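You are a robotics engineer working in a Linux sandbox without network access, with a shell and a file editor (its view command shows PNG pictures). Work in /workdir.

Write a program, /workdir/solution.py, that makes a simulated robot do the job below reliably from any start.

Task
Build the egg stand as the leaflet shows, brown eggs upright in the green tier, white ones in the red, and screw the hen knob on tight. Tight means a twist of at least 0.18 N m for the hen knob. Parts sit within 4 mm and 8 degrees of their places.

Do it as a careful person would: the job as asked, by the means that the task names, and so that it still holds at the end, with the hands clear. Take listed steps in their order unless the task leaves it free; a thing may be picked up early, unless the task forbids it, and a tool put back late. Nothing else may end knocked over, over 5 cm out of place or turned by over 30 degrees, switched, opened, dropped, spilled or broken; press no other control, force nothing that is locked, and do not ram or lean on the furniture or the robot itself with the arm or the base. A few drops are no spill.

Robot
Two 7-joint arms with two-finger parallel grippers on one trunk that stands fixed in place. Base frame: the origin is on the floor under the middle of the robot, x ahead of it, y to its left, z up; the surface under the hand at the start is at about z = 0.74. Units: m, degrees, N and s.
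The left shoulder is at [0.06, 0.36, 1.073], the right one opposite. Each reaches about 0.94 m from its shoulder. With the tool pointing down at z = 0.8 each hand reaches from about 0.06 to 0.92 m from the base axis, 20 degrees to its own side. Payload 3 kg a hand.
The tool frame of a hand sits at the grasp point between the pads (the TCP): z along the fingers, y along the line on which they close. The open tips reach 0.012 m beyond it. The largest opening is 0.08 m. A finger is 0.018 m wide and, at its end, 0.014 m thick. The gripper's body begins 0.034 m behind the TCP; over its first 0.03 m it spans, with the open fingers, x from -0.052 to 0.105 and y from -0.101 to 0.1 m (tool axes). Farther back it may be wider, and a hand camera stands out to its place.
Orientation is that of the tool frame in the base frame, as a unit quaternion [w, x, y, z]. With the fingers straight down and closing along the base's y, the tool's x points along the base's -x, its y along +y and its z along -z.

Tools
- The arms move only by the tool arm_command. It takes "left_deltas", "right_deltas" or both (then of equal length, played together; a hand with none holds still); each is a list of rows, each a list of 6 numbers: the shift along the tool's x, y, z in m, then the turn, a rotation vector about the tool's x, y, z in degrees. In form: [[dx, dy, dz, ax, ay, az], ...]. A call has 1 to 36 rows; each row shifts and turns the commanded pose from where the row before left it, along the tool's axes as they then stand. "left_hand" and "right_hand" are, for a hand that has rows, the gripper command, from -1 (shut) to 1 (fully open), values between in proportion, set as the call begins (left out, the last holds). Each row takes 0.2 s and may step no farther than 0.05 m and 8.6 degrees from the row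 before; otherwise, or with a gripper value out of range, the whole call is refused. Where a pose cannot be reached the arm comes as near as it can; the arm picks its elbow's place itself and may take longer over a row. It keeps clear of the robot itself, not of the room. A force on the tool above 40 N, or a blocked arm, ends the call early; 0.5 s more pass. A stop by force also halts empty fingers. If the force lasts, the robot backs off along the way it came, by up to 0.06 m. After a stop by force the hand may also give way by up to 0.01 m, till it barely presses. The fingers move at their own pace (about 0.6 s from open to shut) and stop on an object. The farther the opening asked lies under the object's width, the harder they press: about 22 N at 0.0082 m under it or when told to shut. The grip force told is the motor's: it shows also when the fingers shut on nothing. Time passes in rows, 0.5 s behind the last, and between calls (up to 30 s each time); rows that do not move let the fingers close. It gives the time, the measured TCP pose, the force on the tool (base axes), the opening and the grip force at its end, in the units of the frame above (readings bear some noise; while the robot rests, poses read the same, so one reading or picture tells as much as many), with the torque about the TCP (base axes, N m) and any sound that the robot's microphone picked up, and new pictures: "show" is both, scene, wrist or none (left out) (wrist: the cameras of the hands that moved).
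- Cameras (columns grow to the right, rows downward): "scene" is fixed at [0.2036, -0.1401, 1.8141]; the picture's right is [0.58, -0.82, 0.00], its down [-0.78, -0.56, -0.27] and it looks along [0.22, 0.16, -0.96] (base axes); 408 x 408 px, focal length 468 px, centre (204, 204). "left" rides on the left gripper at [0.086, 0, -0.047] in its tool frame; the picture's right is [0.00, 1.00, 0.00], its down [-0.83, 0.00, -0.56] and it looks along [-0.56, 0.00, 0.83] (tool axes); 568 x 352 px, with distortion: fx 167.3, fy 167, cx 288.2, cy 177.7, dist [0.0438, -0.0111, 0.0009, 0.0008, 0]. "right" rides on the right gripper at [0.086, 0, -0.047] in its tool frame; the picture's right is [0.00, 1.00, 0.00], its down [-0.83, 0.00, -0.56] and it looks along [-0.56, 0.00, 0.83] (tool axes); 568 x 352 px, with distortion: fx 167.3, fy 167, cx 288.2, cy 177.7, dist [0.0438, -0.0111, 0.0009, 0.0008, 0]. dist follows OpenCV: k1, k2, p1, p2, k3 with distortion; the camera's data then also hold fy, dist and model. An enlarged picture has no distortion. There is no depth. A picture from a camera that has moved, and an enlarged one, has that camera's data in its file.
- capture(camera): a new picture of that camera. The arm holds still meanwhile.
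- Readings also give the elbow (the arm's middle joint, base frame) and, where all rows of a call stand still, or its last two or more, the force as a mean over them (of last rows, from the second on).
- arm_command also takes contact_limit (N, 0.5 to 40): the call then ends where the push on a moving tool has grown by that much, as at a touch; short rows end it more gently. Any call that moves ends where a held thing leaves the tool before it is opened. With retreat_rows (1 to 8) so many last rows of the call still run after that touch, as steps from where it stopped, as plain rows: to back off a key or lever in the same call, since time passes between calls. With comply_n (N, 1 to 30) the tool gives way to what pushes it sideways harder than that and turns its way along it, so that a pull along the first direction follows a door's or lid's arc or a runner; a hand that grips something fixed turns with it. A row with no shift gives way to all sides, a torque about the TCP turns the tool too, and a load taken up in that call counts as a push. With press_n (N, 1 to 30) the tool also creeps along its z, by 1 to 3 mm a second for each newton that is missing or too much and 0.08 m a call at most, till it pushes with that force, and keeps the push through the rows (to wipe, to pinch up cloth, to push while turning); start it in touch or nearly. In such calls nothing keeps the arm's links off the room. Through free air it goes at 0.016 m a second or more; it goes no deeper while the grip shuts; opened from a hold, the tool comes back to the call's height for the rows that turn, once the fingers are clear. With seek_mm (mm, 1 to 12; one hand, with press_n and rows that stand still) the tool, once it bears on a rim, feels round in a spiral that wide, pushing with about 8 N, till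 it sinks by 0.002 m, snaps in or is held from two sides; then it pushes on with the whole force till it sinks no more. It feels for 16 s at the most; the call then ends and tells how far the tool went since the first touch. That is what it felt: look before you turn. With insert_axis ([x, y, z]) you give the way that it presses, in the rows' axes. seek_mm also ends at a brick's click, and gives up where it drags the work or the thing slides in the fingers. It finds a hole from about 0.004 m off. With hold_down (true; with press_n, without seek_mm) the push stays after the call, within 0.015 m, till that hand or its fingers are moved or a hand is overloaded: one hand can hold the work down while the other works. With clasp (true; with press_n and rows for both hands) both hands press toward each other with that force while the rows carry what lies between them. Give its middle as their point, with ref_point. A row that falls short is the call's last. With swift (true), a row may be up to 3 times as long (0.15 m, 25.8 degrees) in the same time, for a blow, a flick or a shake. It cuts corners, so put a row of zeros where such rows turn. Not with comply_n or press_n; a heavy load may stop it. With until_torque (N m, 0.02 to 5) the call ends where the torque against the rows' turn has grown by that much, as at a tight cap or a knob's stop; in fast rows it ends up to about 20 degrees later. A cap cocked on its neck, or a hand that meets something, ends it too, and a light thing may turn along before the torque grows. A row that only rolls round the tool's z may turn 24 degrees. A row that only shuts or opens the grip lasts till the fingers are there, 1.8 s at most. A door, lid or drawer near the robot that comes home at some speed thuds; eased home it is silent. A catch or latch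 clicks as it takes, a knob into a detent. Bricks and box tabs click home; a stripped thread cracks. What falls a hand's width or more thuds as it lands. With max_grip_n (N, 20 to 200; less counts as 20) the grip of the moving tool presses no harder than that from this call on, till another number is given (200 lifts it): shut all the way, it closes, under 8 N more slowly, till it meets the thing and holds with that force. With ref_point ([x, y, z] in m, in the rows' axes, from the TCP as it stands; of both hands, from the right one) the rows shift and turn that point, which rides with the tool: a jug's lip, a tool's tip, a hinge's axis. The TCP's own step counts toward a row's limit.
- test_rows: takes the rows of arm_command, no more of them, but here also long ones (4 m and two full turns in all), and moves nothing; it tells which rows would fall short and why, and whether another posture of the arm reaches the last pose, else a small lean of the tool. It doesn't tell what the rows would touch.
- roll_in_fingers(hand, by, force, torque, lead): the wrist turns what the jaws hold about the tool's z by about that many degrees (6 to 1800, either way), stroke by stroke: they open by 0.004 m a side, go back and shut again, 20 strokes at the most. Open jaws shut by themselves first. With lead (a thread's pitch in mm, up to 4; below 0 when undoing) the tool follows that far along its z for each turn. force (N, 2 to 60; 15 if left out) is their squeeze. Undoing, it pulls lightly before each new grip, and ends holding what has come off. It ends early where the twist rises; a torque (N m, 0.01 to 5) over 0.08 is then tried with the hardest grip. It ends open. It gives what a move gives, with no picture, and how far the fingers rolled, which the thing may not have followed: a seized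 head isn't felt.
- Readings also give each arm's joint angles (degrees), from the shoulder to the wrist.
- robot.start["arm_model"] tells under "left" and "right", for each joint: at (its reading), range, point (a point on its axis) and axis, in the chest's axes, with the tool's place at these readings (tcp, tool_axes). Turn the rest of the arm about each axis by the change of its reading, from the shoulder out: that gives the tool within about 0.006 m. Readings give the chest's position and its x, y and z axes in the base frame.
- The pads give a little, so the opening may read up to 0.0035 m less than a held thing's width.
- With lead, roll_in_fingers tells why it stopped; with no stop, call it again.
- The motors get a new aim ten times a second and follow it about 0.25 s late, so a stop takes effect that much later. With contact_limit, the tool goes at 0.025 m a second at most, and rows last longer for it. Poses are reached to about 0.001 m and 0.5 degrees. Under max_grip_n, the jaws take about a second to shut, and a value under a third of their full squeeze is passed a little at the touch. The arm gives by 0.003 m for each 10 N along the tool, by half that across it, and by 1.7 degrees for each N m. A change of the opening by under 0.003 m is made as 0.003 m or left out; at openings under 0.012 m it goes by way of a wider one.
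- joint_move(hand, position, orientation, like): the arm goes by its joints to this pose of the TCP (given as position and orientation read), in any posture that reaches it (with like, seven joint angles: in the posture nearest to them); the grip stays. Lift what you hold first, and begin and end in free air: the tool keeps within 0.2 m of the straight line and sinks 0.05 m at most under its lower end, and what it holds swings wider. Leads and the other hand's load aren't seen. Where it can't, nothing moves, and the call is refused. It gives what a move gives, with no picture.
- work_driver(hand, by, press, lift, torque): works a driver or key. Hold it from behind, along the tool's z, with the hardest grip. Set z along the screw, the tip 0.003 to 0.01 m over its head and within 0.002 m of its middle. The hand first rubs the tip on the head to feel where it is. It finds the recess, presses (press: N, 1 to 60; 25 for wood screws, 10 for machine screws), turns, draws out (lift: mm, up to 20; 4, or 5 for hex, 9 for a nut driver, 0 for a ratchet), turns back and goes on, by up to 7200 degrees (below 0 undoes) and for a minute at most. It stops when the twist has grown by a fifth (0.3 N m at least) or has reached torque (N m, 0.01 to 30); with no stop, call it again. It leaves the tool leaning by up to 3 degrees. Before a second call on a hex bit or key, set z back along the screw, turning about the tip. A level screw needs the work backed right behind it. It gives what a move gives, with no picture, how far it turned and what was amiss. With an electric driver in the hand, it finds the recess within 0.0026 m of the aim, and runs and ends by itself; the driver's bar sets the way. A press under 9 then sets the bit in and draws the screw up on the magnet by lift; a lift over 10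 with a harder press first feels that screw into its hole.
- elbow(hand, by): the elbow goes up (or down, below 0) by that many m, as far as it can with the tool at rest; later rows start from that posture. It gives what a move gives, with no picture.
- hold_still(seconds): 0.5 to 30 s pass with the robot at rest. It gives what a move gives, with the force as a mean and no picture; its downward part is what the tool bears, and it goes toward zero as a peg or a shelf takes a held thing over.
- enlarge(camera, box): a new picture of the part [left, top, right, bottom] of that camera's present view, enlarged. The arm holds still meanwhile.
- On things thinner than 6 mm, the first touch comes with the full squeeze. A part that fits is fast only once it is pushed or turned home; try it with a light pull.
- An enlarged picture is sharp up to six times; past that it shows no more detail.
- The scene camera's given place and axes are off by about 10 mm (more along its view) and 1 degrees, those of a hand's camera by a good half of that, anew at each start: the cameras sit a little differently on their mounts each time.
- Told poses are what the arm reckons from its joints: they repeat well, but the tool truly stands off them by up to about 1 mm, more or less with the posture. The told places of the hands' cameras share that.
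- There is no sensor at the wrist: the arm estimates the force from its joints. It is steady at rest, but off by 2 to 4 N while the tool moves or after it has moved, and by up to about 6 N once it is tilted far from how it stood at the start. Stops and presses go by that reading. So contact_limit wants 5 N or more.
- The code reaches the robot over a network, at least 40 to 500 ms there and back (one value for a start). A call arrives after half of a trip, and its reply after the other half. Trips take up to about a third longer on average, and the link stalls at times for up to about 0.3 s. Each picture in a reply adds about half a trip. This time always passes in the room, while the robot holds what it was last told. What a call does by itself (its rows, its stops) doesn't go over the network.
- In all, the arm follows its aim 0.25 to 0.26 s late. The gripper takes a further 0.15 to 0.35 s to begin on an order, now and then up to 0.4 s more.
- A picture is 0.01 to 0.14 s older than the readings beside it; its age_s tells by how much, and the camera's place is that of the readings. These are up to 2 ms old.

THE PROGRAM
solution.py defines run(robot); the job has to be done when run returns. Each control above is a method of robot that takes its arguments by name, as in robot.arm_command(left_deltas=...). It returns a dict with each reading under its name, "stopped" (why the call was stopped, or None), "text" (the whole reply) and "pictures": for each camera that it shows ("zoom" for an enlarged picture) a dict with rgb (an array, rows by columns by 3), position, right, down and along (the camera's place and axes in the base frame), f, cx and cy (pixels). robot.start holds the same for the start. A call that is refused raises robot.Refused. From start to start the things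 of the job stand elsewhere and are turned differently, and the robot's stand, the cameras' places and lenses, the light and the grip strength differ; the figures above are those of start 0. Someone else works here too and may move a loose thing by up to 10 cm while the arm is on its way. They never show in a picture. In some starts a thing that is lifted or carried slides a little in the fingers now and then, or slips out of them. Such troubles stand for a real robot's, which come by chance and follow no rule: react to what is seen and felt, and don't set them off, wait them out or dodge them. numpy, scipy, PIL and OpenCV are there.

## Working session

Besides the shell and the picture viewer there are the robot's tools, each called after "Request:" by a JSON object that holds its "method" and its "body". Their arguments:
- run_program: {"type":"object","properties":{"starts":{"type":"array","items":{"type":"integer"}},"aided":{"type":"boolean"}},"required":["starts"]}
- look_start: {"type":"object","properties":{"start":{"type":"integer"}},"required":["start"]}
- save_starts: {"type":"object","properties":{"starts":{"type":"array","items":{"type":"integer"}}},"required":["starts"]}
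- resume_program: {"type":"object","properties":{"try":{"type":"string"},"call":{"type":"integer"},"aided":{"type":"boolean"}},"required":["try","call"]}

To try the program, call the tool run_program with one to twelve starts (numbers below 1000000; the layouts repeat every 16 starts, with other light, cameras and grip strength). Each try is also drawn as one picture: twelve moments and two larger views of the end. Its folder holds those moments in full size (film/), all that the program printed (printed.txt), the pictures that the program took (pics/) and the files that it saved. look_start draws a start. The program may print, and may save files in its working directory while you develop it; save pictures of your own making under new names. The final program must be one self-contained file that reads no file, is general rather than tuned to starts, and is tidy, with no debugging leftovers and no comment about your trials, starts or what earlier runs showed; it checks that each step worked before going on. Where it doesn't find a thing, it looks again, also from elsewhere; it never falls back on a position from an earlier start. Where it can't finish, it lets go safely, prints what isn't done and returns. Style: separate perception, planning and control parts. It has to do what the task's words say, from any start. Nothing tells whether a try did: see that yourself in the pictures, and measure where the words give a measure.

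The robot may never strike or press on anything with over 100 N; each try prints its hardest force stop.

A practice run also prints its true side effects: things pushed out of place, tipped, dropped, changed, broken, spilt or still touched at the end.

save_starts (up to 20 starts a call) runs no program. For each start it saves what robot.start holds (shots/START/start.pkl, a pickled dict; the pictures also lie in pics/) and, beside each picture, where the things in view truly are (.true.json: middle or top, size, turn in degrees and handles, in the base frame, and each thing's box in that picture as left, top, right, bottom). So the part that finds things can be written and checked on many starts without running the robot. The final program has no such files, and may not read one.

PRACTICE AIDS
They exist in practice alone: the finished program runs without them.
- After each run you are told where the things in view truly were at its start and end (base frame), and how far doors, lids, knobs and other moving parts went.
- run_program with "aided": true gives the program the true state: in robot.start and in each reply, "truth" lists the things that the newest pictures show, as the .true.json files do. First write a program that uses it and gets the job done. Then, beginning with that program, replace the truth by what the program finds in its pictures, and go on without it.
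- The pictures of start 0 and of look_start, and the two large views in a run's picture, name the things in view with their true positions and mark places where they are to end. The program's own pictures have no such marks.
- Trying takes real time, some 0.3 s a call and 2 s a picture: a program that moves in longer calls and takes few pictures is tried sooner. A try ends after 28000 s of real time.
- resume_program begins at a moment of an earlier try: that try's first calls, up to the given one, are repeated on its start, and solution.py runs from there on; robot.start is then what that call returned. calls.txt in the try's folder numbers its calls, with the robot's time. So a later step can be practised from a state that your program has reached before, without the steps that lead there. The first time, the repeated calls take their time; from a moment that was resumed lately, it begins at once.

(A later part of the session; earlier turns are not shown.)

View /workdir/dev/b.png

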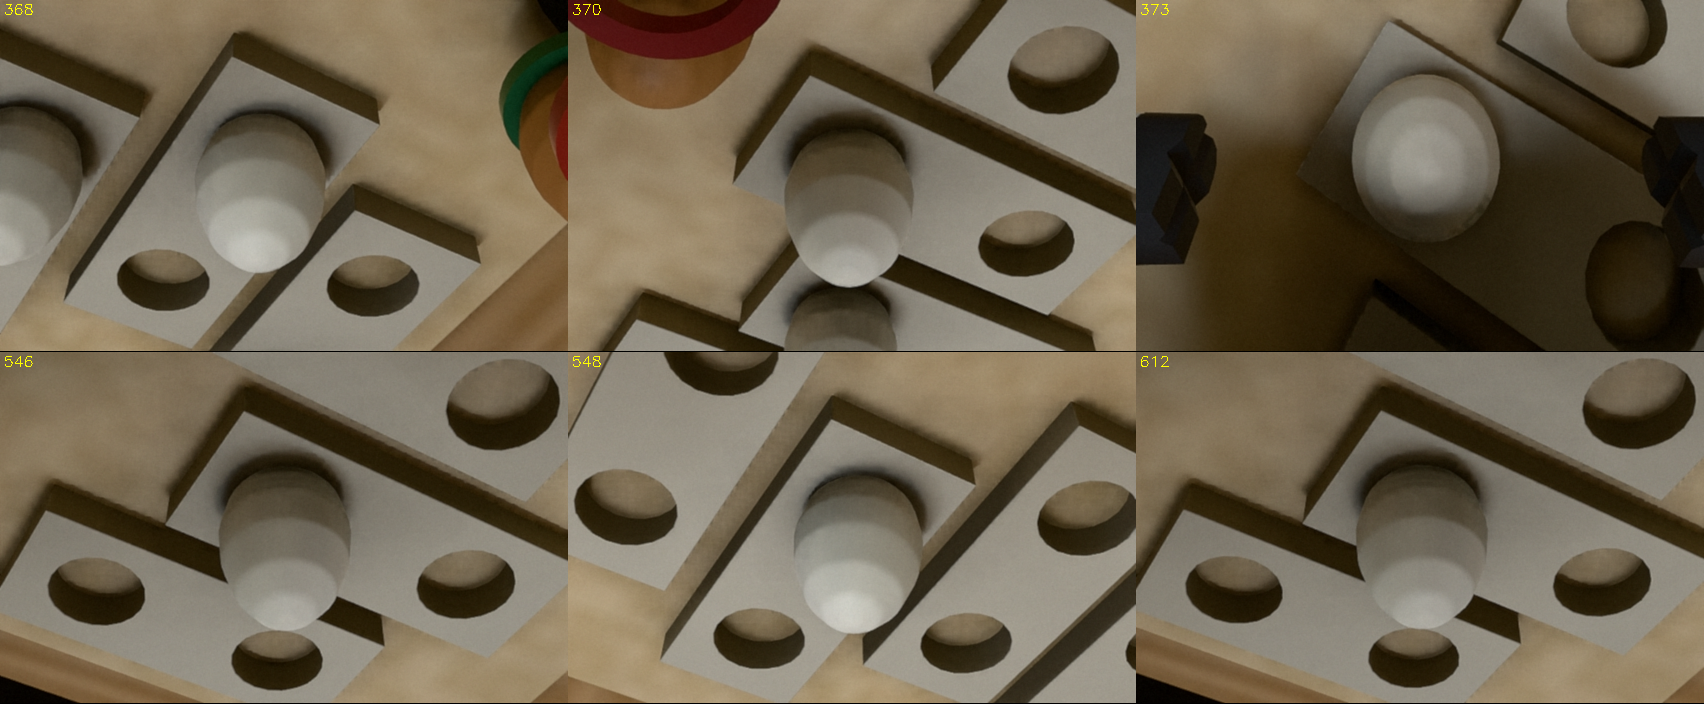

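View /workdir/dev/a.png

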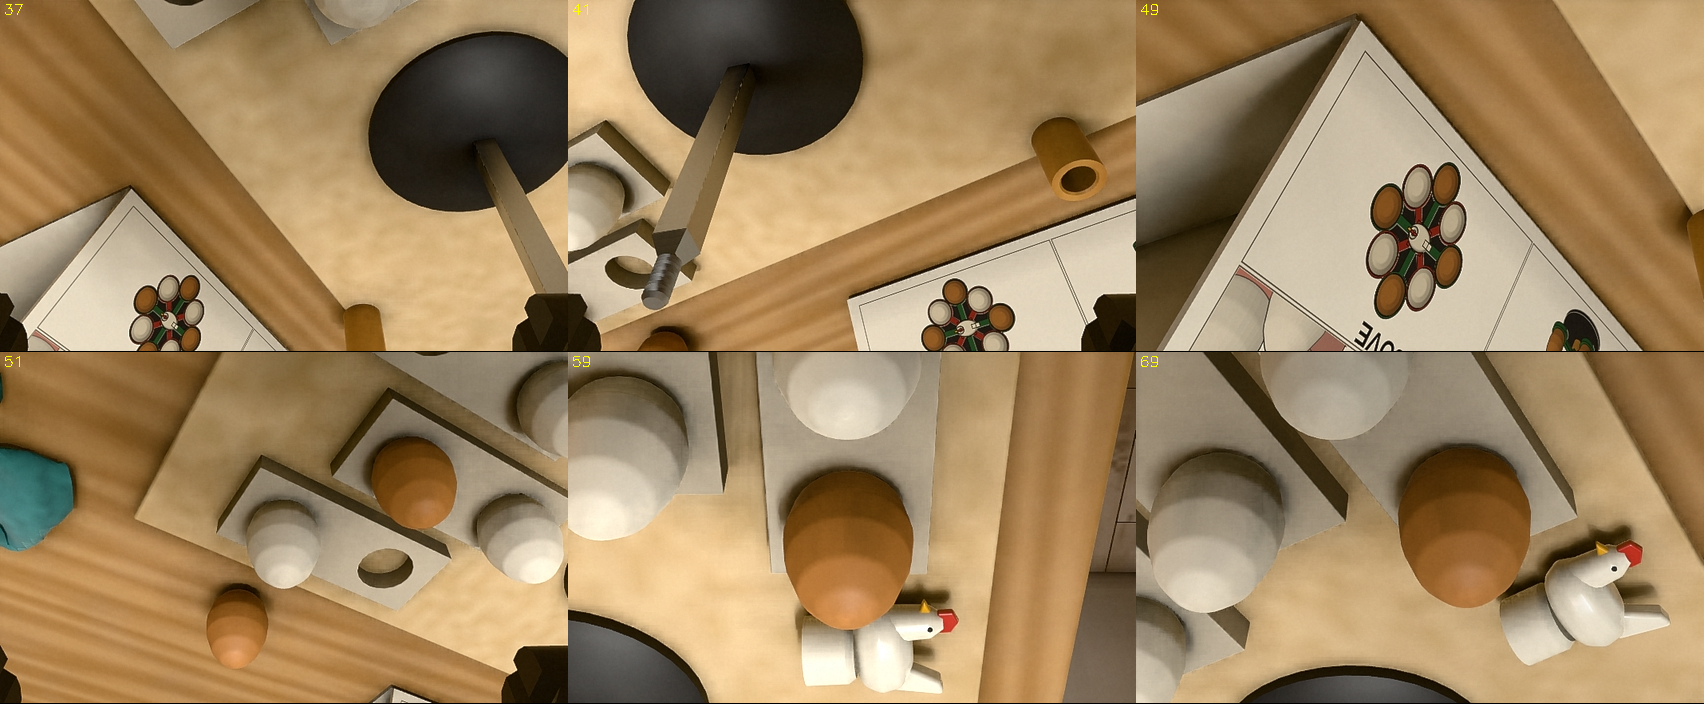

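```bash
cd /workdir && ls && wc -l src/*.py && ls dev && ps aux | grep python | head
```

```text
dev
pics
runs
shots
solution.py
src
start0
   155 src/00_head.py
   143 src/10_models.py
   314 src/20_perception.py
   453 src/25_finding.py
   495 src/30_planning.py
   130 src/40_control.py
   366 src/50_job.py
  2056 total
a.png
b.png
base.py
cal_cam.pkl
cal_tool.pkl
collect.py
data.py
debug.py
ed.py
ev_score.py
ev_search.py
f.sh
hens.pkl
lib.py
mc.py
mc1.txt
mk.sh
mkscenes.py
model0.py
mont.py
o1.txt
o2.txt
only_search.py
pic.py
rect.py
replay.py
scenesa.pkl
scenesb.pkl
shapefit.py
sheet.py
sheet0.png
sheet1.png
simplan.py
snap.py
snapto.py
sp.sh
stuck
sum.sh
t0.py
t1.py
t10.py
t11.py
t12.py
t13.py
t14.py
t15.py
t16.py
t17.py
t2.py
t20.py
t21.py
t22.py
t23.py
t24.py
t3.py
t4.py
t5.py
t6.py
t7.py
t8.py
t9.py
top.py
tq.py
tq2.py
truths.py
agent     7785  0.0  0.0   4320  2684 ?        S    11:17   0:00 grep python
```

```bash
cd /workdir && cat src/00_head.py src/10_models.py src/20_perception.py
```

```text
"""Builds the egg stand: collar, green tier, brown eggs, long collar, red tier, white eggs, collar, hen.

Lengths are in metres. A pose is a 4 x 4 matrix. A part's own frame has its origin in the middle
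of its underside and z along its axis.
"""
from dataclasses import dataclass, replace
from functools import cached_property
from itertools import combinations, cycle, product

import cv2
import numpy as np
from scipy import ndimage
from scipy.spatial.transform import Rotation

MM = 0.001
HANDS = ("left", "right")
UP = np.array([0.0, 0.0, 1.0])


# ======================================================================================
# Geometry
# ======================================================================================

def turn(vector):
    """Rotation matrix of a rotation vector (radians)."""
    return cv2.Rodrigues(np.array(vector, float))[0]


def turn_vector(matrix):
    return Rotation.from_matrix(matrix).as_rotvec()


def about(axis, degrees):
    return turn(np.eye(3)["xyz".index(axis)] * np.radians(degrees))


def make_pose(position=(0, 0, 0), rotation=np.eye(3)):
    pose = np.eye(4)
    pose[:3, :3], pose[:3, 3] = rotation, position
    return pose


def invert(pose):
    return make_pose(-pose[:3, :3].T @ pose[:3, 3], pose[:3, :3].T)


def apply(pose, points):
    return np.asarray(points) @ pose[:3, :3].T + pose[:3, 3]


def shifted(pose, shift):
    return make_pose(pose[:3, 3] + shift, pose[:3, :3])


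def at_height(pose, z):
    return shifted(pose, UP * (z - pose[2, 3]))


def heading(pose):
    """Direction of a pose's x axis about the vertical, in degrees."""
    return np.degrees(np.arctan2(pose[1, 0], pose[0, 0]))


def tilt(pose):
    """Angle between a pose's z axis and the vertical, in degrees."""
    return np.degrees(np.arccos(np.clip(pose[2, 2], -1, 1)))


def distance(a, b):
    return np.linalg.norm(a[:3, 3] - b[:3, 3])


def angle_between(a, b):
    return np.degrees(np.linalg.norm(turn_vector(a[:3, :3].T @ b[:3, :3])))


def between(a, b, step, step_degrees):
    """Evenly spaced poses from just after a up to b."""
    count = int(max(1, np.ceil(distance(a, b) / step), np.ceil(angle_between(a, b) / step_degrees)))
    swing = turn_vector(a[:3, :3].T @ b[:3, :3])
    return [make_pose(a[:3, 3] + t * (b[:3, 3] - a[:3, 3]), a[:3, :3] @ turn(t * swing))
            for t in np.arange(1, count + 1) / count]


def tool_down(yaw=0.0, lean=0.0):
    """Fingers down and the camera looking towards `yaw`; a lean above 0 lifts the camera's side."""
    return about("z", yaw) @ about("y", lean) @ np.diag([-1.0, 1.0, -1.0])


class Chain:
    """Kinematics of one arm, for many postures at once."""

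    def __init__(self, model, chest):
        self.zero = np.radians(model["at"])
        self.limits = np.radians(model["range"])
        self.points = apply(chest, model["point"])
        axes = np.array(model["axis"]) @ chest[:3, :3].T
        self.axes = axes / np.linalg.norm(axes, axis=1, keepdims=True)
        self.twists = np.zeros((7, 4, 4))
        self.twists[:, :3, :3] = np.cross(np.eye(3), self.axes[:, None])
        self.twists[:, :3, 3] = np.cross(self.points, self.axes)
        tool = Rotation.from_matrix(np.array(model["tool_axes"]).T).as_matrix()
        self.tool = chest @ make_pose(model["tcp"], tool)
        self.shoulder = self.points[0]
        self.roll_sense = np.sign(self.axes[6] @ self.tool[:3, 2])

    def forward(self, joints):
        """Tool poses, and each joint's point and axis."""
        joints = np.atleast_2d(joints)
        angles = (joints - self.zero)[..., None, None]
        frames = np.eye(4) + np.sin(angles) * self.twists + (1 - np.cos(angles)) * (self.twists @ self.twists)
        for joint in range(1, 7):
            frames[:, joint] = frames[:, joint - 1] @ frames[:, joint]
        points = (frames[..., :3, :3] @ self.points[..., None])[..., 0] + frames[..., :3, 3]
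        return frames[:, 6] @ self.tool, points, (frames[..., :3, :3] @ self.axes[..., None])[..., 0]

    def solve(self, poses, spare=True):
        """Elbow-up postures for the poses, and a cost for each: infinite where out of reach or without room to spare."""
        poses = np.reshape(poses, (-1, 4, 4))
        way = poses[:, :3, 3] - 0.2 * poses[:, :3, 2] - self.shoulder
        joints = np.tile(np.radians([0.0, 15, 0, 115, 0, 55, 0]), (len(poses), 1))
        joints[:, 0] = np.arctan2(way[:, 1], way[:, 0]) * np.sign(self.axes[0, 2])
        low, high = self.limits.T
        for _ in range(24):
            tool, points, axes = self.forward(joints)
            twist = (tool[:, :3, :3].transpose(0, 2, 1) @ poses[:, :3, :3])
            roll = np.arctan2(twist[:, 1, 0] - twist[:, 0, 1], twist[:, 0, 0] + twist[:, 1, 1])
            joints[:, 6] += roll * self.roll_sense
            error = np.hstack([poses[:, :3, 3] - tool[:, :3, 3],
                               0.3 * np.cross(tool[:, :3, 2], poses[:, :3, 2])])
            if np.abs(error).max(initial=0) < 0.1 * MM:
                break
            swing = axes - (axes @ tool[:, :3, 2:3]) * tool[:, None, :3, 2]
            jacobian = np.concatenate([np.cross(axes, tool[:, None, :3, 3] - points), 0.3 * swing], 2)
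            jacobian = jacobian[:, :6].transpose(0, 2, 1)
            normal = jacobian.transpose(0, 2, 1) @ jacobian + np.diag([1e-4, 1e-4, 1.0, 1e-4, 1e-4, 1e-4])
            step = np.linalg.solve(normal, jacobian.transpose(0, 2, 1) @ error[..., None])[..., 0]
            step[:, 2] = 0
            step *= 0.35 / np.maximum(0.35, np.abs(step).max(1, keepdims=True))
            joints[:, :6] = np.clip(joints[:, :6] + step, low[:6], high[:6])
        middle = (low[6] + high[6]) / 2
        joints[:, 6] = (joints[:, 6] - middle + np.pi) % (2 * np.pi) - np.pi + middle
        cost = self.strain(joints) if spare else np.zeros(len(joints))
        cost[np.linalg.norm(error, axis=1) > 2 * MM] = np.inf
        return joints, cost

    def strain(self, joints):
        """How near a posture is to a joint's end, a stretched elbow or a straight wrist."""
        angles = np.degrees(joints)
        low, high = np.degrees(self.limits.T)
        room = np.minimum(angles - low, high - angles)
        cost = np.clip(1 - room / 25, 0, None).sum(1)
        cost += np.clip((60 - angles[:, 3]) / 20, 0, None) + np.clip((20 - angles[:, 5]) / 15, 0, None)
        cost[(room.min(1) < 6) | (room[:, 6] < 12) | (angles[:, 3] < 38)] = np.inf
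        return cost


# ======================================================================================
# Models of the things (sizes in millimetres)
# ======================================================================================

def lathe(profile, sides=24, at=(0, 0, 0), rotation=np.eye(3), stretch=(1, 1, 1)):
    """A closed (radius, height) outline swept round z, as a grid of corner points.

    With four sides the radius is half the width across the flats.
    """
    radius, height = np.array(profile, float).T
    radius = np.maximum(radius, 0.001) * (np.sqrt(2) if sides == 4 else 1)
    angle = (np.arange(sides) + 0.5) * 2 * np.pi / sides
    grid = np.stack([np.outer(radius, np.cos(angle)), np.outer(radius, np.sin(angle)),
                     np.outer(height, np.ones(sides))], -1)
    return ((grid * stretch) @ rotation.T + at) * MM


def tube(inner, outer, low, high):
    return [(inner, low), (outer, low), (outer, high), (inner, high)]


def block(size, at, rotation=np.eye(3)):
    return lathe(tube(0, 0.5, -0.5, 0.5), 4, at, rotation, size)


def plate(corners, thickness):
    """A convex plate in the x-z plane, its corners given clockwise."""
    x, z = np.array(corners, float).T
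    rim, across = np.column_stack([x, 0 * x, z]), np.array([0, thickness / 2, 0])
    middle = rim.mean(0) + (rim - rim.mean(0)) * 1e-4
    return np.stack([middle - across, rim - across, rim + across, middle + across]) * MM


def ball(size, at):
    angle = np.linspace(0, np.pi, 11)
    return lathe(np.column_stack([np.sin(angle), -np.cos(angle)]) / 2, 20, at, stretch=size)


class Shape:
    """A solid made of swept pieces: its flat faces, their edges, and points spread over it."""

    def __init__(self, *grids, spacing=3 * MM):
        faces, edges, sides = [], [], []
        for grid in grids:
            number = sum(map(len, faces)) + np.arange(grid[..., 0].size).reshape(grid.shape[:2])
            along, across = np.roll(grid, -1, 1), np.roll(grid, -1, 0)
            faces.append(np.stack([grid, along, np.roll(along, -1, 0), across], 2).reshape(-1, 4, 3))
            for axis, end in enumerate((along, across)):
                edges.append(np.stack([grid, end], 2).reshape(-1, 2, 3))
                sides.append(np.stack([number, np.roll(number, 1, axis)], 2).reshape(-1, 2))
        faces, edges, sides = map(np.concatenate, (faces, edges, sides))
        normals = np.cross(faces[:, 2] - faces[:, 0], faces[:, 3] - faces[:, 1])
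        width = np.linalg.norm(faces[:, [1, 2]] - faces[:, [0, 3]], axis=2).max(1)
        real = width > 0.6 * MM
        keep = real[sides].all(1) & (np.linalg.norm(edges[:, 1] - edges[:, 0], axis=1) > 0.6 * MM)
        self.faces = faces[real]
        self.normals = normals[real] / np.linalg.norm(normals[real], axis=1, keepdims=True)
        self.levels = (self.normals * self.faces[:, 0]).sum(1)
        self.edges, self.sides = edges[keep], (np.cumsum(real) - 1)[sides[keep]]
        self.sharp = np.prod(self.normals[self.sides], 1).sum(1) < 0.8
        self.corners = np.unique(self.faces.reshape(-1, 3).round(6), axis=0)
        self.middle = (self.corners.min(0) + self.corners.max(0)) / 2
        self.radius = np.linalg.norm(self.corners - self.middle, axis=1).max()
        self.points = self.spread(spacing)

    def spread(self, spacing):
        points = []
        for a, b, c, d in self.faces:
            u, v = (np.linspace(0, 1, 2 + int(max(np.linalg.norm(p), np.linalg.norm(q)) / spacing))
                    for p, q in ((b - a, c - d), (d - a, c - b)))
            near, far = a + np.outer(u, b - a), d + np.outer(u, c - d)
            points.append((near + v[:, None, None] * (far - near)).reshape(-1, 3))
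        points = np.concatenate(points)
        points = np.concatenate([self.corners, points])
        return points[np.unique(np.round(points / spacing), axis=0, return_index=True)[1]]


def collar_shape(height):
    return Shape(lathe([(10.5, 0), (14.5, 0), (14.5, height), (10.5, height), (8.8, height - 2), (8.8, 2)], 32))


def tier_shape(reach, first_arm):
    pieces = [lathe(tube(6.4, 14, 0, 24), 4)]
    for arm in range(4):
        way = about("z", first_arm + 90 * arm)
        pieces.append(lathe(tube(17.4, 23.5, 0, 5.7), 32, way @ (reach, 0, 0)))
        pieces.append(block((reach - 32, 9.8, 5.4), way @ ((reach - 10) / 2, 0, 2.7), way))
    return Shape(*pieces)


EGG = Shape(lathe([(0, 0), (8, 0), (12.9, 4), (18.3, 10.5), (20.5, 18), (21.3, 25), (20.3, 33), (17.4, 41.5),
                   (13.3, 49), (8.2, 54), (0, 56)], 32))
SHORT_COLLAR, LONG_COLLAR = collar_shape(18), collar_shape(40)
GREEN_TIER, RED_TIER = tier_shape(64, 0), tier_shape(54, 45)
FOOT = Shape(lathe([(0, 0), (62, 0), (62, 4), (14, 18), (0, 18)], 64),
             lathe([(0, 17), (5.9, 17), (5.9, 133), (3, 140), (0, 140)], 4),
             lathe([(0, 139), (3.9, 139), (3.9, 154.6), (3.2, 155.6), (0, 155.6)], 16))
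HEN = Shape(lathe([(4, 0), (13, 0), (13, 16), (10.9, 19), (4, 19)]),
            ball((40, 27, 24.7), (0, 0, 29.2)),
            lathe([(0, 32), (6.5, 32), (6.5, 47), (3, 53), (0, 53.5)], 16, (12, 0, 0)),
            plate([(7.5, 51), (7.5, 56.2), (12, 58.6), (16.5, 56.2), (16.5, 51)], 3),
            lathe([(0, 0), (2.2, 0), (0.8, 4.5), (0, 4.5)], 6, (17.8, 0, 46.5), about("y", 90)),
            plate([(-20, 33), (-23.2, 51), (-17.8, 51), (-9.6, 39)], 5.7))
BOARD_SIZE, TRAY_SIZE, HOLE_RADIUS, HOLE_OFFSET = (318.5, 778, 9), (56, 137, 14), 17.5, 37.5
WALL = 0.57  # A wall stands by the table's left end, a little farther than this from the board's middle.
TRAYS = [(-105, -237.5), (-35, -275), (35, -237.5), (105, -275)]
BOARD = Shape(block(BOARD_SIZE, (0, 0, -4.5)), *[block(TRAY_SIZE, (x, y, 7)) for x, y in TRAYS], spacing=4 * MM)
LEAFLET = Shape(plate([(-96.5, 0), (0, 265), (96.5, 0)], 420), spacing=4 * MM)
LEAFLET_HEM = Shape(block((30, 420, 1), (-81.5, 0, 0)))

COLLARS, TIERS = (SHORT_COLLAR, LONG_COLLAR), {GREEN_TIER: "green", RED_TIER: "red"}
ROUND = (EGG, *COLLARS)
CORE = {EGG: 21 * MM, HEN: 14 * MM, SHORT_COLLAR: 11 * MM, LONG_COLLAR: 14 * MM, GREEN_TIER: 14 * MM, RED_TIER: 14 * MM}
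POST_TOP, STUD_TOP, THREAD_PITCH = 133 * MM, 156 * MM, 1.25 * MM


@dataclass(eq=False)
class Seat:
    """A part's place on the stand, in the foot's frame, and the part that was seen to sit there."""
    name: str
    shape: Shape
    colour: str
    pose: np.ndarray
    tier: object = None
    thing: object = None


def leaflet_order():
    """The seats in the leaflet's order. Opposite rings follow each other, so the tier stays level."""
    def on_post(name, shape, colour, height):
        return Seat(name, shape, colour, make_pose(UP * height * MM))

    def in_rings(tier, colour, reach, first_arm):
        return [Seat(f"{colour} egg", EGG, colour,
                     shifted(tier.pose, about("z", first_arm + arm) @ (reach, 0, -4) * MM), tier)
                for arm in (0, 180, 90, 270)]

    green, red = on_post("green tier", GREEN_TIER, "green", 36), on_post("red tier", RED_TIER, "red", 100)
    return [on_post("lower short collar", SHORT_COLLAR, "brown", 18), green, *in_rings(green, "brown", 64, 0),
            on_post("long collar", LONG_COLLAR, "brown", 60), red, *in_rings(red, "white", 54, 45),
            on_post("upper short collar", SHORT_COLLAR, "brown", 124), on_post("hen knob", HEN, "white", 142)]


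# ======================================================================================
# Perception: pictures, and fitting models to them
# ======================================================================================

# Bands of warmth (red over green; 0 on the board, 1 on the table) and the softness of their ends.
COLOURS = {"green": (-99, -2, 1.5), "dark": (-2.5, 0.8, 0.8), "white": (-2, -0.4, 0.4), "pale": (-2, 0.2, 0.4),
           "cream": (-0.5, 0.5, 0.5), "bare": (-0.4, 2.2, 0.4), "brown": (1.45, 4.2, 0.5), "red": (3.8, 99, 1.5)}

# How far a thing may be expected to shift along (m) and turn about (radians) the three axes.
FREE = np.array([0.02, 0.02, 0.02, 0.5, 0.5, 0.5])
LEVEL = np.array([0.02, 0.02, 0.02, 1e-4, 1e-4, 0.5])
SLIDING = np.array([0.02, 0.02, 3e-4, 1e-4, 1e-4, 0.1])
SHIFTING = np.array([0.02, 0.02, 6e-4, 1e-5, 1e-5, 1e-5])
RESTING = np.array([4e-3, 4e-3, 4e-4, 0.015, 0.015, 0.06])
IN_HAND = np.array([2e-3, 5e-4, 3e-3, 0.03, 0.03, 0.06])
ON_POST = np.array([1e-3, 1e-3, 3e-3, 0.04, 0.04, 0.08])
MOUNT_FREEDOM = np.array([0.01, 0.01, 0.01, 0.02, 0.02, 0.02])


@dataclass(eq=False)
class Thing:
    shape: Shape
    pose: np.ndarray
    colour: str = ""
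    score: float = 0.0
< truncated lines 326-341 >
...mera truly sits in the tool frame, and how warm board and table look to it."""
    mount: np.ndarray
    doubt: float = 8 * MM
    board_warmth: float = 0.0
    table_warmth: float = 0.0


class Sight:
    """The geometry of a pinhole camera."""

    def __init__(self, pose, f=500.0, centre=(0.0, 0.0)):
        self.pose, self.f, self.centre = pose, f, np.array(centre)

    @property
    def eye(self):
        return self.pose[:3, 3]

    def project(self, points):
        local = (points - self.eye) @ self.pose[:3, :3]
        return self.centre + self.f * local[..., :2] / np.maximum(local[..., 2:], 5 * MM)

    def scale(self, point):
        """Pixels to the millimetre at a point."""
        return self.f * MM / np.linalg.norm(point - self.eye)

    def across(self, points, ways):
        """The direction in the picture that crosses an outline at each of its points."""
        along = self.project(points + ways * 0.1 * MM) - self.project(points)
        return along[:, ::-1] * (1, -1) / (np.linalg.norm(along, axis=1, keepdims=True) + 1e-9)

    def hidden(self, points, things):
        """Which of the points lie behind one of the things."""
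        hidden = np.zeros(len(points), bool)
        pixels, length = self.project(points), np.linalg.norm(points - self.eye, axis=1)
        for thing in things:
            shape, reach = thing.shape, thing.middle - self.eye
            passing = reach @ reach - ((points - self.eye) @ reach / length) ** 2 < shape.radius ** 2
            near = np.flatnonzero(passing & ~hidden)
            if not len(near):
                continue
            height = shape.normals @ apply(invert(thing.pose), self.eye) - shape.levels
            front = np.flatnonzero(height > 0)
            corners = self.project(apply(thing.pose, shape.faces[front]))
            low, high, x, y = corners.min(1), corners.max(1), pixels[near, :1], pixels[near, 1:]
            i, j = np.nonzero((x > low[:, 0]) & (x < high[:, 0]) & (y > low[:, 1]) & (y < high[:, 1]))
            i, face = near[i], front[j]
            a = corners[j] - pixels[i, None]
            b = np.roll(a, -1, 1)
            inside = (a[..., 0] * b[..., 1] - a[..., 1] * b[..., 0] <= 1e-6).all(1)
            approach = ((self.eye - points[i]) @ thing.pose[:3, :3] * shape.normals[face]).sum(1)
            hidden[i[inside & (height[face] < approach * (1 - MM / length[i]))]] = True
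        return hidden


class View(Sight):
    """One picture without distortion, with the tool pose and opening at which it was taken."""

    def __init__(self, picture, camera, tool, opening):
        super().__init__(None, picture["f"], (picture["cx"] - 0.5, picture["cy"] - 0.5))
        self.camera, self.tool, self.opening = camera, tool, opening
        rgb = picture["rgb"].astype(np.float32)
        if "dist" in picture:
            told, plain = (np.array([[self.f, 0, self.centre[0]], [0, fy, self.centre[1]], [0, 0, 1]])
                           for fy in (picture["fy"], self.f))
            maps = cv2.initUndistortRectifyMap(told, np.array(picture["dist"], float), None, plain,
                                               rgb.shape[1::-1], cv2.CV_32FC1)
            rgb = cv2.remap(rgb, *maps, cv2.INTER_CUBIC, borderMode=cv2.BORDER_REPLICATE)
        self.rgb = cv2.GaussianBlur(np.clip(rgb, 0, 255), (0, 0), 0.7)
        self.warmth = np.log((self.rgb[..., 0] + 4) / (self.rgb[..., 1] + 4))
        self.dark_level = 0.5 * np.percentile(self.rgb[::4, ::4, 1], 70)
        self.place()

    def place(self):
        """Takes the camera's present mount, and masks the fingers and the picture's rim."""
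        self.pose = self.tool @ self.camera.mount
        self.clear = np.zeros(self.rgb.shape[:2], np.uint8)
        self.clear[3:-3, 3:-3] = 1
        for corners in hand_in_view(self.opening, self.camera.doubt):
            pixels = np.clip(self.project(apply(self.tool, corners)), -9000, 9000)
            cv2.fillConvexPoly(self.clear, cv2.convexHull(pixels.astype(np.int32)), 0)

    def shows(self, pixels):
        column, row = np.moveaxis(np.round(pixels).astype(int), -1, 0)
        return self.clear[np.clip(row, 0, self.clear.shape[0] - 1), np.clip(column, 0, self.clear.shape[1] - 1)] > 0

    def sees(self, points):
        return self.shows(self.project(points))

    def exposed(self, thing, others):
        """The share of a thing that is in the picture and behind none of the others."""
        points = thing.points[::len(thing.shape.points) // 30]
        return np.mean(self.sees(points) & ~self.hidden(points, [other for other in others if other is not thing]))

    def sample(self, image, pixels):
        """Values at pixel positions that are arranged in rows and columns."""
        return cv2.remap(image, pixels.astype(np.float32), None, cv2.INTER_LINEAR, borderMode=cv2.BORDER_REPLICATE)

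    def tones(self, points):
        """Warmth and brightness at the points, and where these can be trusted."""
        pixels = self.project(points)
        rgb = self.sample(self.rgb, pixels)
        return self.sample(self.warmth, pixels), rgb[..., 1], self.shows(pixels) & (rgb[..., 0] < 251)

    def colour(self, name, points):
        """How surely the points show the named colour, and where that can be told."""
        def above(value, limit, softness):
            return np.clip(0.5 + (value - limit) / softness, 0, 1)

        warmth, light, seen = self.tones(points)
        warmth = (warmth - self.camera.board_warmth) / (self.camera.table_warmth - self.camera.board_warmth)
        low, high, softness = COLOURS[name]
        dark = above(self.dark_level, light, 20)
        shade = {"dark": dark, "white": 1 - dark, "pale": 1 - dark}.get(name, 1)
        return above(warmth, low, softness) * above(high, warmth, softness) * shade, seen

    @cached_property
    def grain(self):
        """Strength and direction (as a doubled angle) of the edges near each pixel."""
        rgb = cv2.GaussianBlur(self.rgb, (0, 0), self.f / 600)
        level = cv2.blur(rgb, (9, 9)) + 25
        dx, dy = (cv2.Sobel(rgb, cv2.CV_32F, *axis, scale=0.25) / level for axis in ((1, 0), (0, 1)))
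        dx, dy = (2.3 * change - 1.3 * change.mean(2, keepdims=True) for change in (dx, dy))
        xx, yy, xy = (dx * dx).mean(2), (dy * dy).mean(2), (dx * dy).mean(2)
        grain = np.dstack([xx - yy, 2 * xy]) / (xx + yy + 0.07 ** 2)[..., None]
        return cv2.GaussianBlur(grain, (0, 0), self.f / 250)

    def outline(self, thing, others=(), creases=False, count=120):
        """Points, in the thing's frame, on the edges that this picture should show, with their directions."""
        shape = thing.shape
        first, second = (shape.normals @ apply(invert(thing.pose), self.eye) > shape.levels)[shape.sides].T
        edges = shape.edges[(first != second) | (creases & shape.sharp & first)]
        pixels = self.project(apply(thing.pose, edges))
        length = np.linalg.norm(pixels[:, 1] - pixels[:, 0], axis=1)
        total = np.cumsum(length)
        marks = np.arange(1, length.sum(), max(3, length.sum() / count))
        edge = np.searchsorted(total, marks)
        ways = edges[edge, 1] - edges[edge, 0]
        points = edges[edge, 1] - ways * ((total[edge] - marks) / length[edge])[:, None]
        seen = self.shows(self.project(apply(thing.pose, points)))
        covers = [other for other in others if other is not thing] + [thing] * (shape is not EGG)
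        seen[seen] = ~self.hidden(apply(thing.pose, points[seen]), covers)
        return points[seen], ways[seen] / np.linalg.norm(ways[seen], axis=1, keepdims=True)

    def match(self, points, ways, reach):
        """Seeks an edge within `reach` pixels of each outline point.

        Returns its offset in pixels, how clear it is, and how a shift of the point changes the offset.
        """
        pixels, across = self.project(points), self.across(points, ways)
        steps = np.arange(-reach - 2, reach + 3)
        lines = pixels[:, None] + steps[:, None] * across[:, None]
        side = across[:, None, ::-1] * (1, -1)
        colours = sum(self.sample(self.rgb, lines + k * side) for k in (-1, 0, 1)) / 3
        change = (colours[:, 2:] - colours[:, :-2]) / (colours.mean(1, keepdims=True) + 25)
        light = change.mean(2, keepdims=True)
        strength = np.sqrt(light[..., 0] ** 2 + 3 * ((change - light) ** 2).sum(2))
        before, middle, after, steps = strength[:, :-2], strength[:, 1:-1], strength[:, 2:], steps[2:-2]
        clarity = (middle > before) * (middle >= after) * self.shows(lines[:, 2:-2]) * middle / (middle + 0.08)
        best = np.arange(len(points)), np.argmax(clarity * np.exp(-(steps / reach) ** 2), 1)
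        bend = np.maximum(2 * middle[best] - before[best] - after[best], 1e-6)
        offset = steps[best[1]] + np.clip(0.5 * (after[best] - before[best]) / bend, -0.5, 0.5)
        slope = np.column_stack([self.f * across, -(across * (pixels - self.centre)).sum(1)]) @ self.pose[:3, :3].T
        return offset, clarity[best], slope / ((points - self.eye) @ self.pose[:3, 2:3])


def hand_in_view(opening, margin):
    """Corner points, in the tool frame, of the convex parts of the hand that its camera sees."""
    def prism(*sections):
        return np.array([(sx * (x * MM + margin), y, z * MM) for x, ys, z in sections for sx in (-1, 1) for y in ys])

    def span(side, inner, outer):
        return side * (opening / 2 + inner * MM - margin), side * (opening / 2 + outer * MM + margin)

    parts = [prism((14, (-0.11, 0.11), -33), (22, (-0.11, 0.11), -52))]
    for side in (-1, 1):
        parts.append(prism((9, span(side, 0, 14.5), 12 + margin / MM), (9, span(side, 0, 16), -7)))
        parts.append(prism((9, span(side, 1, 16), -7), (11.5, span(side, 6, 27), -34)))
    return parts


def nudged(pose, shift, swing, pivot):
    """A pose after a small shift and a small turn about a pivot."""
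    rotation = turn(swing)
    return make_pose(pivot + shift + rotation @ (pose[:3, 3] - pivot), rotation @ pose[:3, :3])


def fit(things, views, others=(), reaches=(5, 3, 2, 1), freedom=(FREE,), cameras=(), count=120, axes=np.eye(3)):
    """Moves the things, and the given cameras, till the outlines lie on edges in the pictures.

    `reaches` are the distances, in mm, over which edges are sought in each round.
    `freedom` tells how far the things may move along and about `axes`: one row for each, or one for all as one body.
    """
    bodies = len(freedom)
    freedom = np.concatenate([*freedom, *[MOUNT_FREEDOM] * len(cameras)])
    moved = np.zeros(len(freedom))
    for reach in reaches:
        outlines = []
        for view, (number, thing) in product(views, enumerate(things)):
            scale = view.scale(thing.middle)
            points, ways = view.outline(thing, [*things, *others], reach <= 2 and scale > 1.2, count)
            if len(points) > 5:
                outlines.append((view, number, points, ways, int(max(2, round(reach * scale)))))
        for _ in range(2 if outlines else 0):
            blocks, pivots = [], [thing.middle for thing in things[:bodies]]
            for view, number, points, ways, pixels in outlines:
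                thing = things[number]
                points = apply(thing.pose, points)
                offset, clarity, slope = view.match(points, ways @ thing.pose[:3, :3].T, pixels)
                rows = np.zeros((len(points), len(freedom) // 6, 2, 3))
                rows[:, number % bodies] = np.stack([slope, np.cross(points - pivots[number % bodies], slope)], 1) @ axes
                if view.camera in cameras:
                    rows[:, bodies + cameras.index(view.camera)] = -np.stack(
                        [slope, np.cross(points - view.eye, slope)], 1) @ view.tool[:3, :3]
                blocks.append((rows.reshape(len(points), -1), offset, clarity, np.full(len(points), 0.3 + 0.2 * pixels)))
            rows, offset, clarity, spread = map(np.concatenate, zip(*blocks))
            step = np.zeros(len(freedom))
            for _ in range(4):
                weight = clarity / (1 + ((offset - rows @ step) / spread) ** 2) ** 2 / spread ** 2 / 8
                step = np.linalg.solve((rows.T * weight) @ rows + np.diag(freedom ** -2.0),
                                       rows.T @ (weight * offset) - moved / freedom ** 2)
            moved += step
            for thing, part, pivot in zip(things, cycle(step.reshape(-1, 2, 3)[:bodies]), cycle(pivots)):
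                shift, swing, axis = *(part @ axes.T), thing.pose[:3, 2]
                if thing.shape in ROUND and bodies == len(things):
                    swing -= (swing @ axis) * axis
                thing.pose = nudged(thing.pose, shift, swing, pivot)
            for camera, part in zip(cameras, step.reshape(-1, 2, 3)[bodies:]):
                camera.mount = nudged(camera.mount, *part, camera.mount[:3, 3])
            for view in views if cameras else ():
                view.place()


def share_of_colour(colour, points, views, board=None):
    """Share of the pictures in which the points, arranged in rows and columns, show a colour.

    With a board given, white may be as warm as the light from the table makes it, unless that board lies behind.
    """
    total, count = np.zeros(points.shape[:2], np.float32), np.full(points.shape[:2], 0.3, np.float32)
    for view in views:
        value, seen = view.colour(colour, points)
        if board and colour == "white":
            eye, ahead = apply(invert(board.pose), view.eye), apply(invert(board.pose), points)
            behind = eye + (ahead - eye) * eye[2] / (eye[2] - ahead[..., 2:])
            beside = (np.abs(behind) > (np.array(BOARD_SIZE) / 2 + 8) * MM).any(2)
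            value[beside] = view.colour("pale", points)[0][beside]
        total += seen * value
        count += seen
    return total / count


def agreement(things, views, others=()):
    """How well the pictures bear out the things' outlines, from 0 to about 1."""
    edges, count = 0.0, 10
    for view, thing in product(views, things):
        scale = view.scale(thing.middle)
        points, ways = view.outline(thing, [*things, *others], scale > 1.2 and thing.shape is not HEN)
        if len(points) > 5:
            offset, clarity, _ = view.match(apply(thing.pose, points), ways @ thing.pose[:3, :3].T, int(2 + scale))
            edges += np.sum(np.minimum(clarity / 0.4, 1) * np.exp(-(offset / (0.7 + 0.5 * scale)) ** 2))
            count += len(points)
    return edges / count


def colour_agreement(thing, views, others=()):
    """How well the pictures bear out a thing's colour, from 0.4 to 1."""
    inner = (0.3 * thing.middle + 0.7 * thing.points)[::len(thing.shape.points) // 40]
    tinted, count = 0.7, 1
    for view in views:
        value, seen = view.colour("pale" if thing.colour == "white" else thing.colour, inner[None])
        seen &= ~view.hidden(inner, others)
        tinted, count = tinted + value[seen].sum(), count + seen.sum()
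    return min(1, 0.4 + tinted / count)
```

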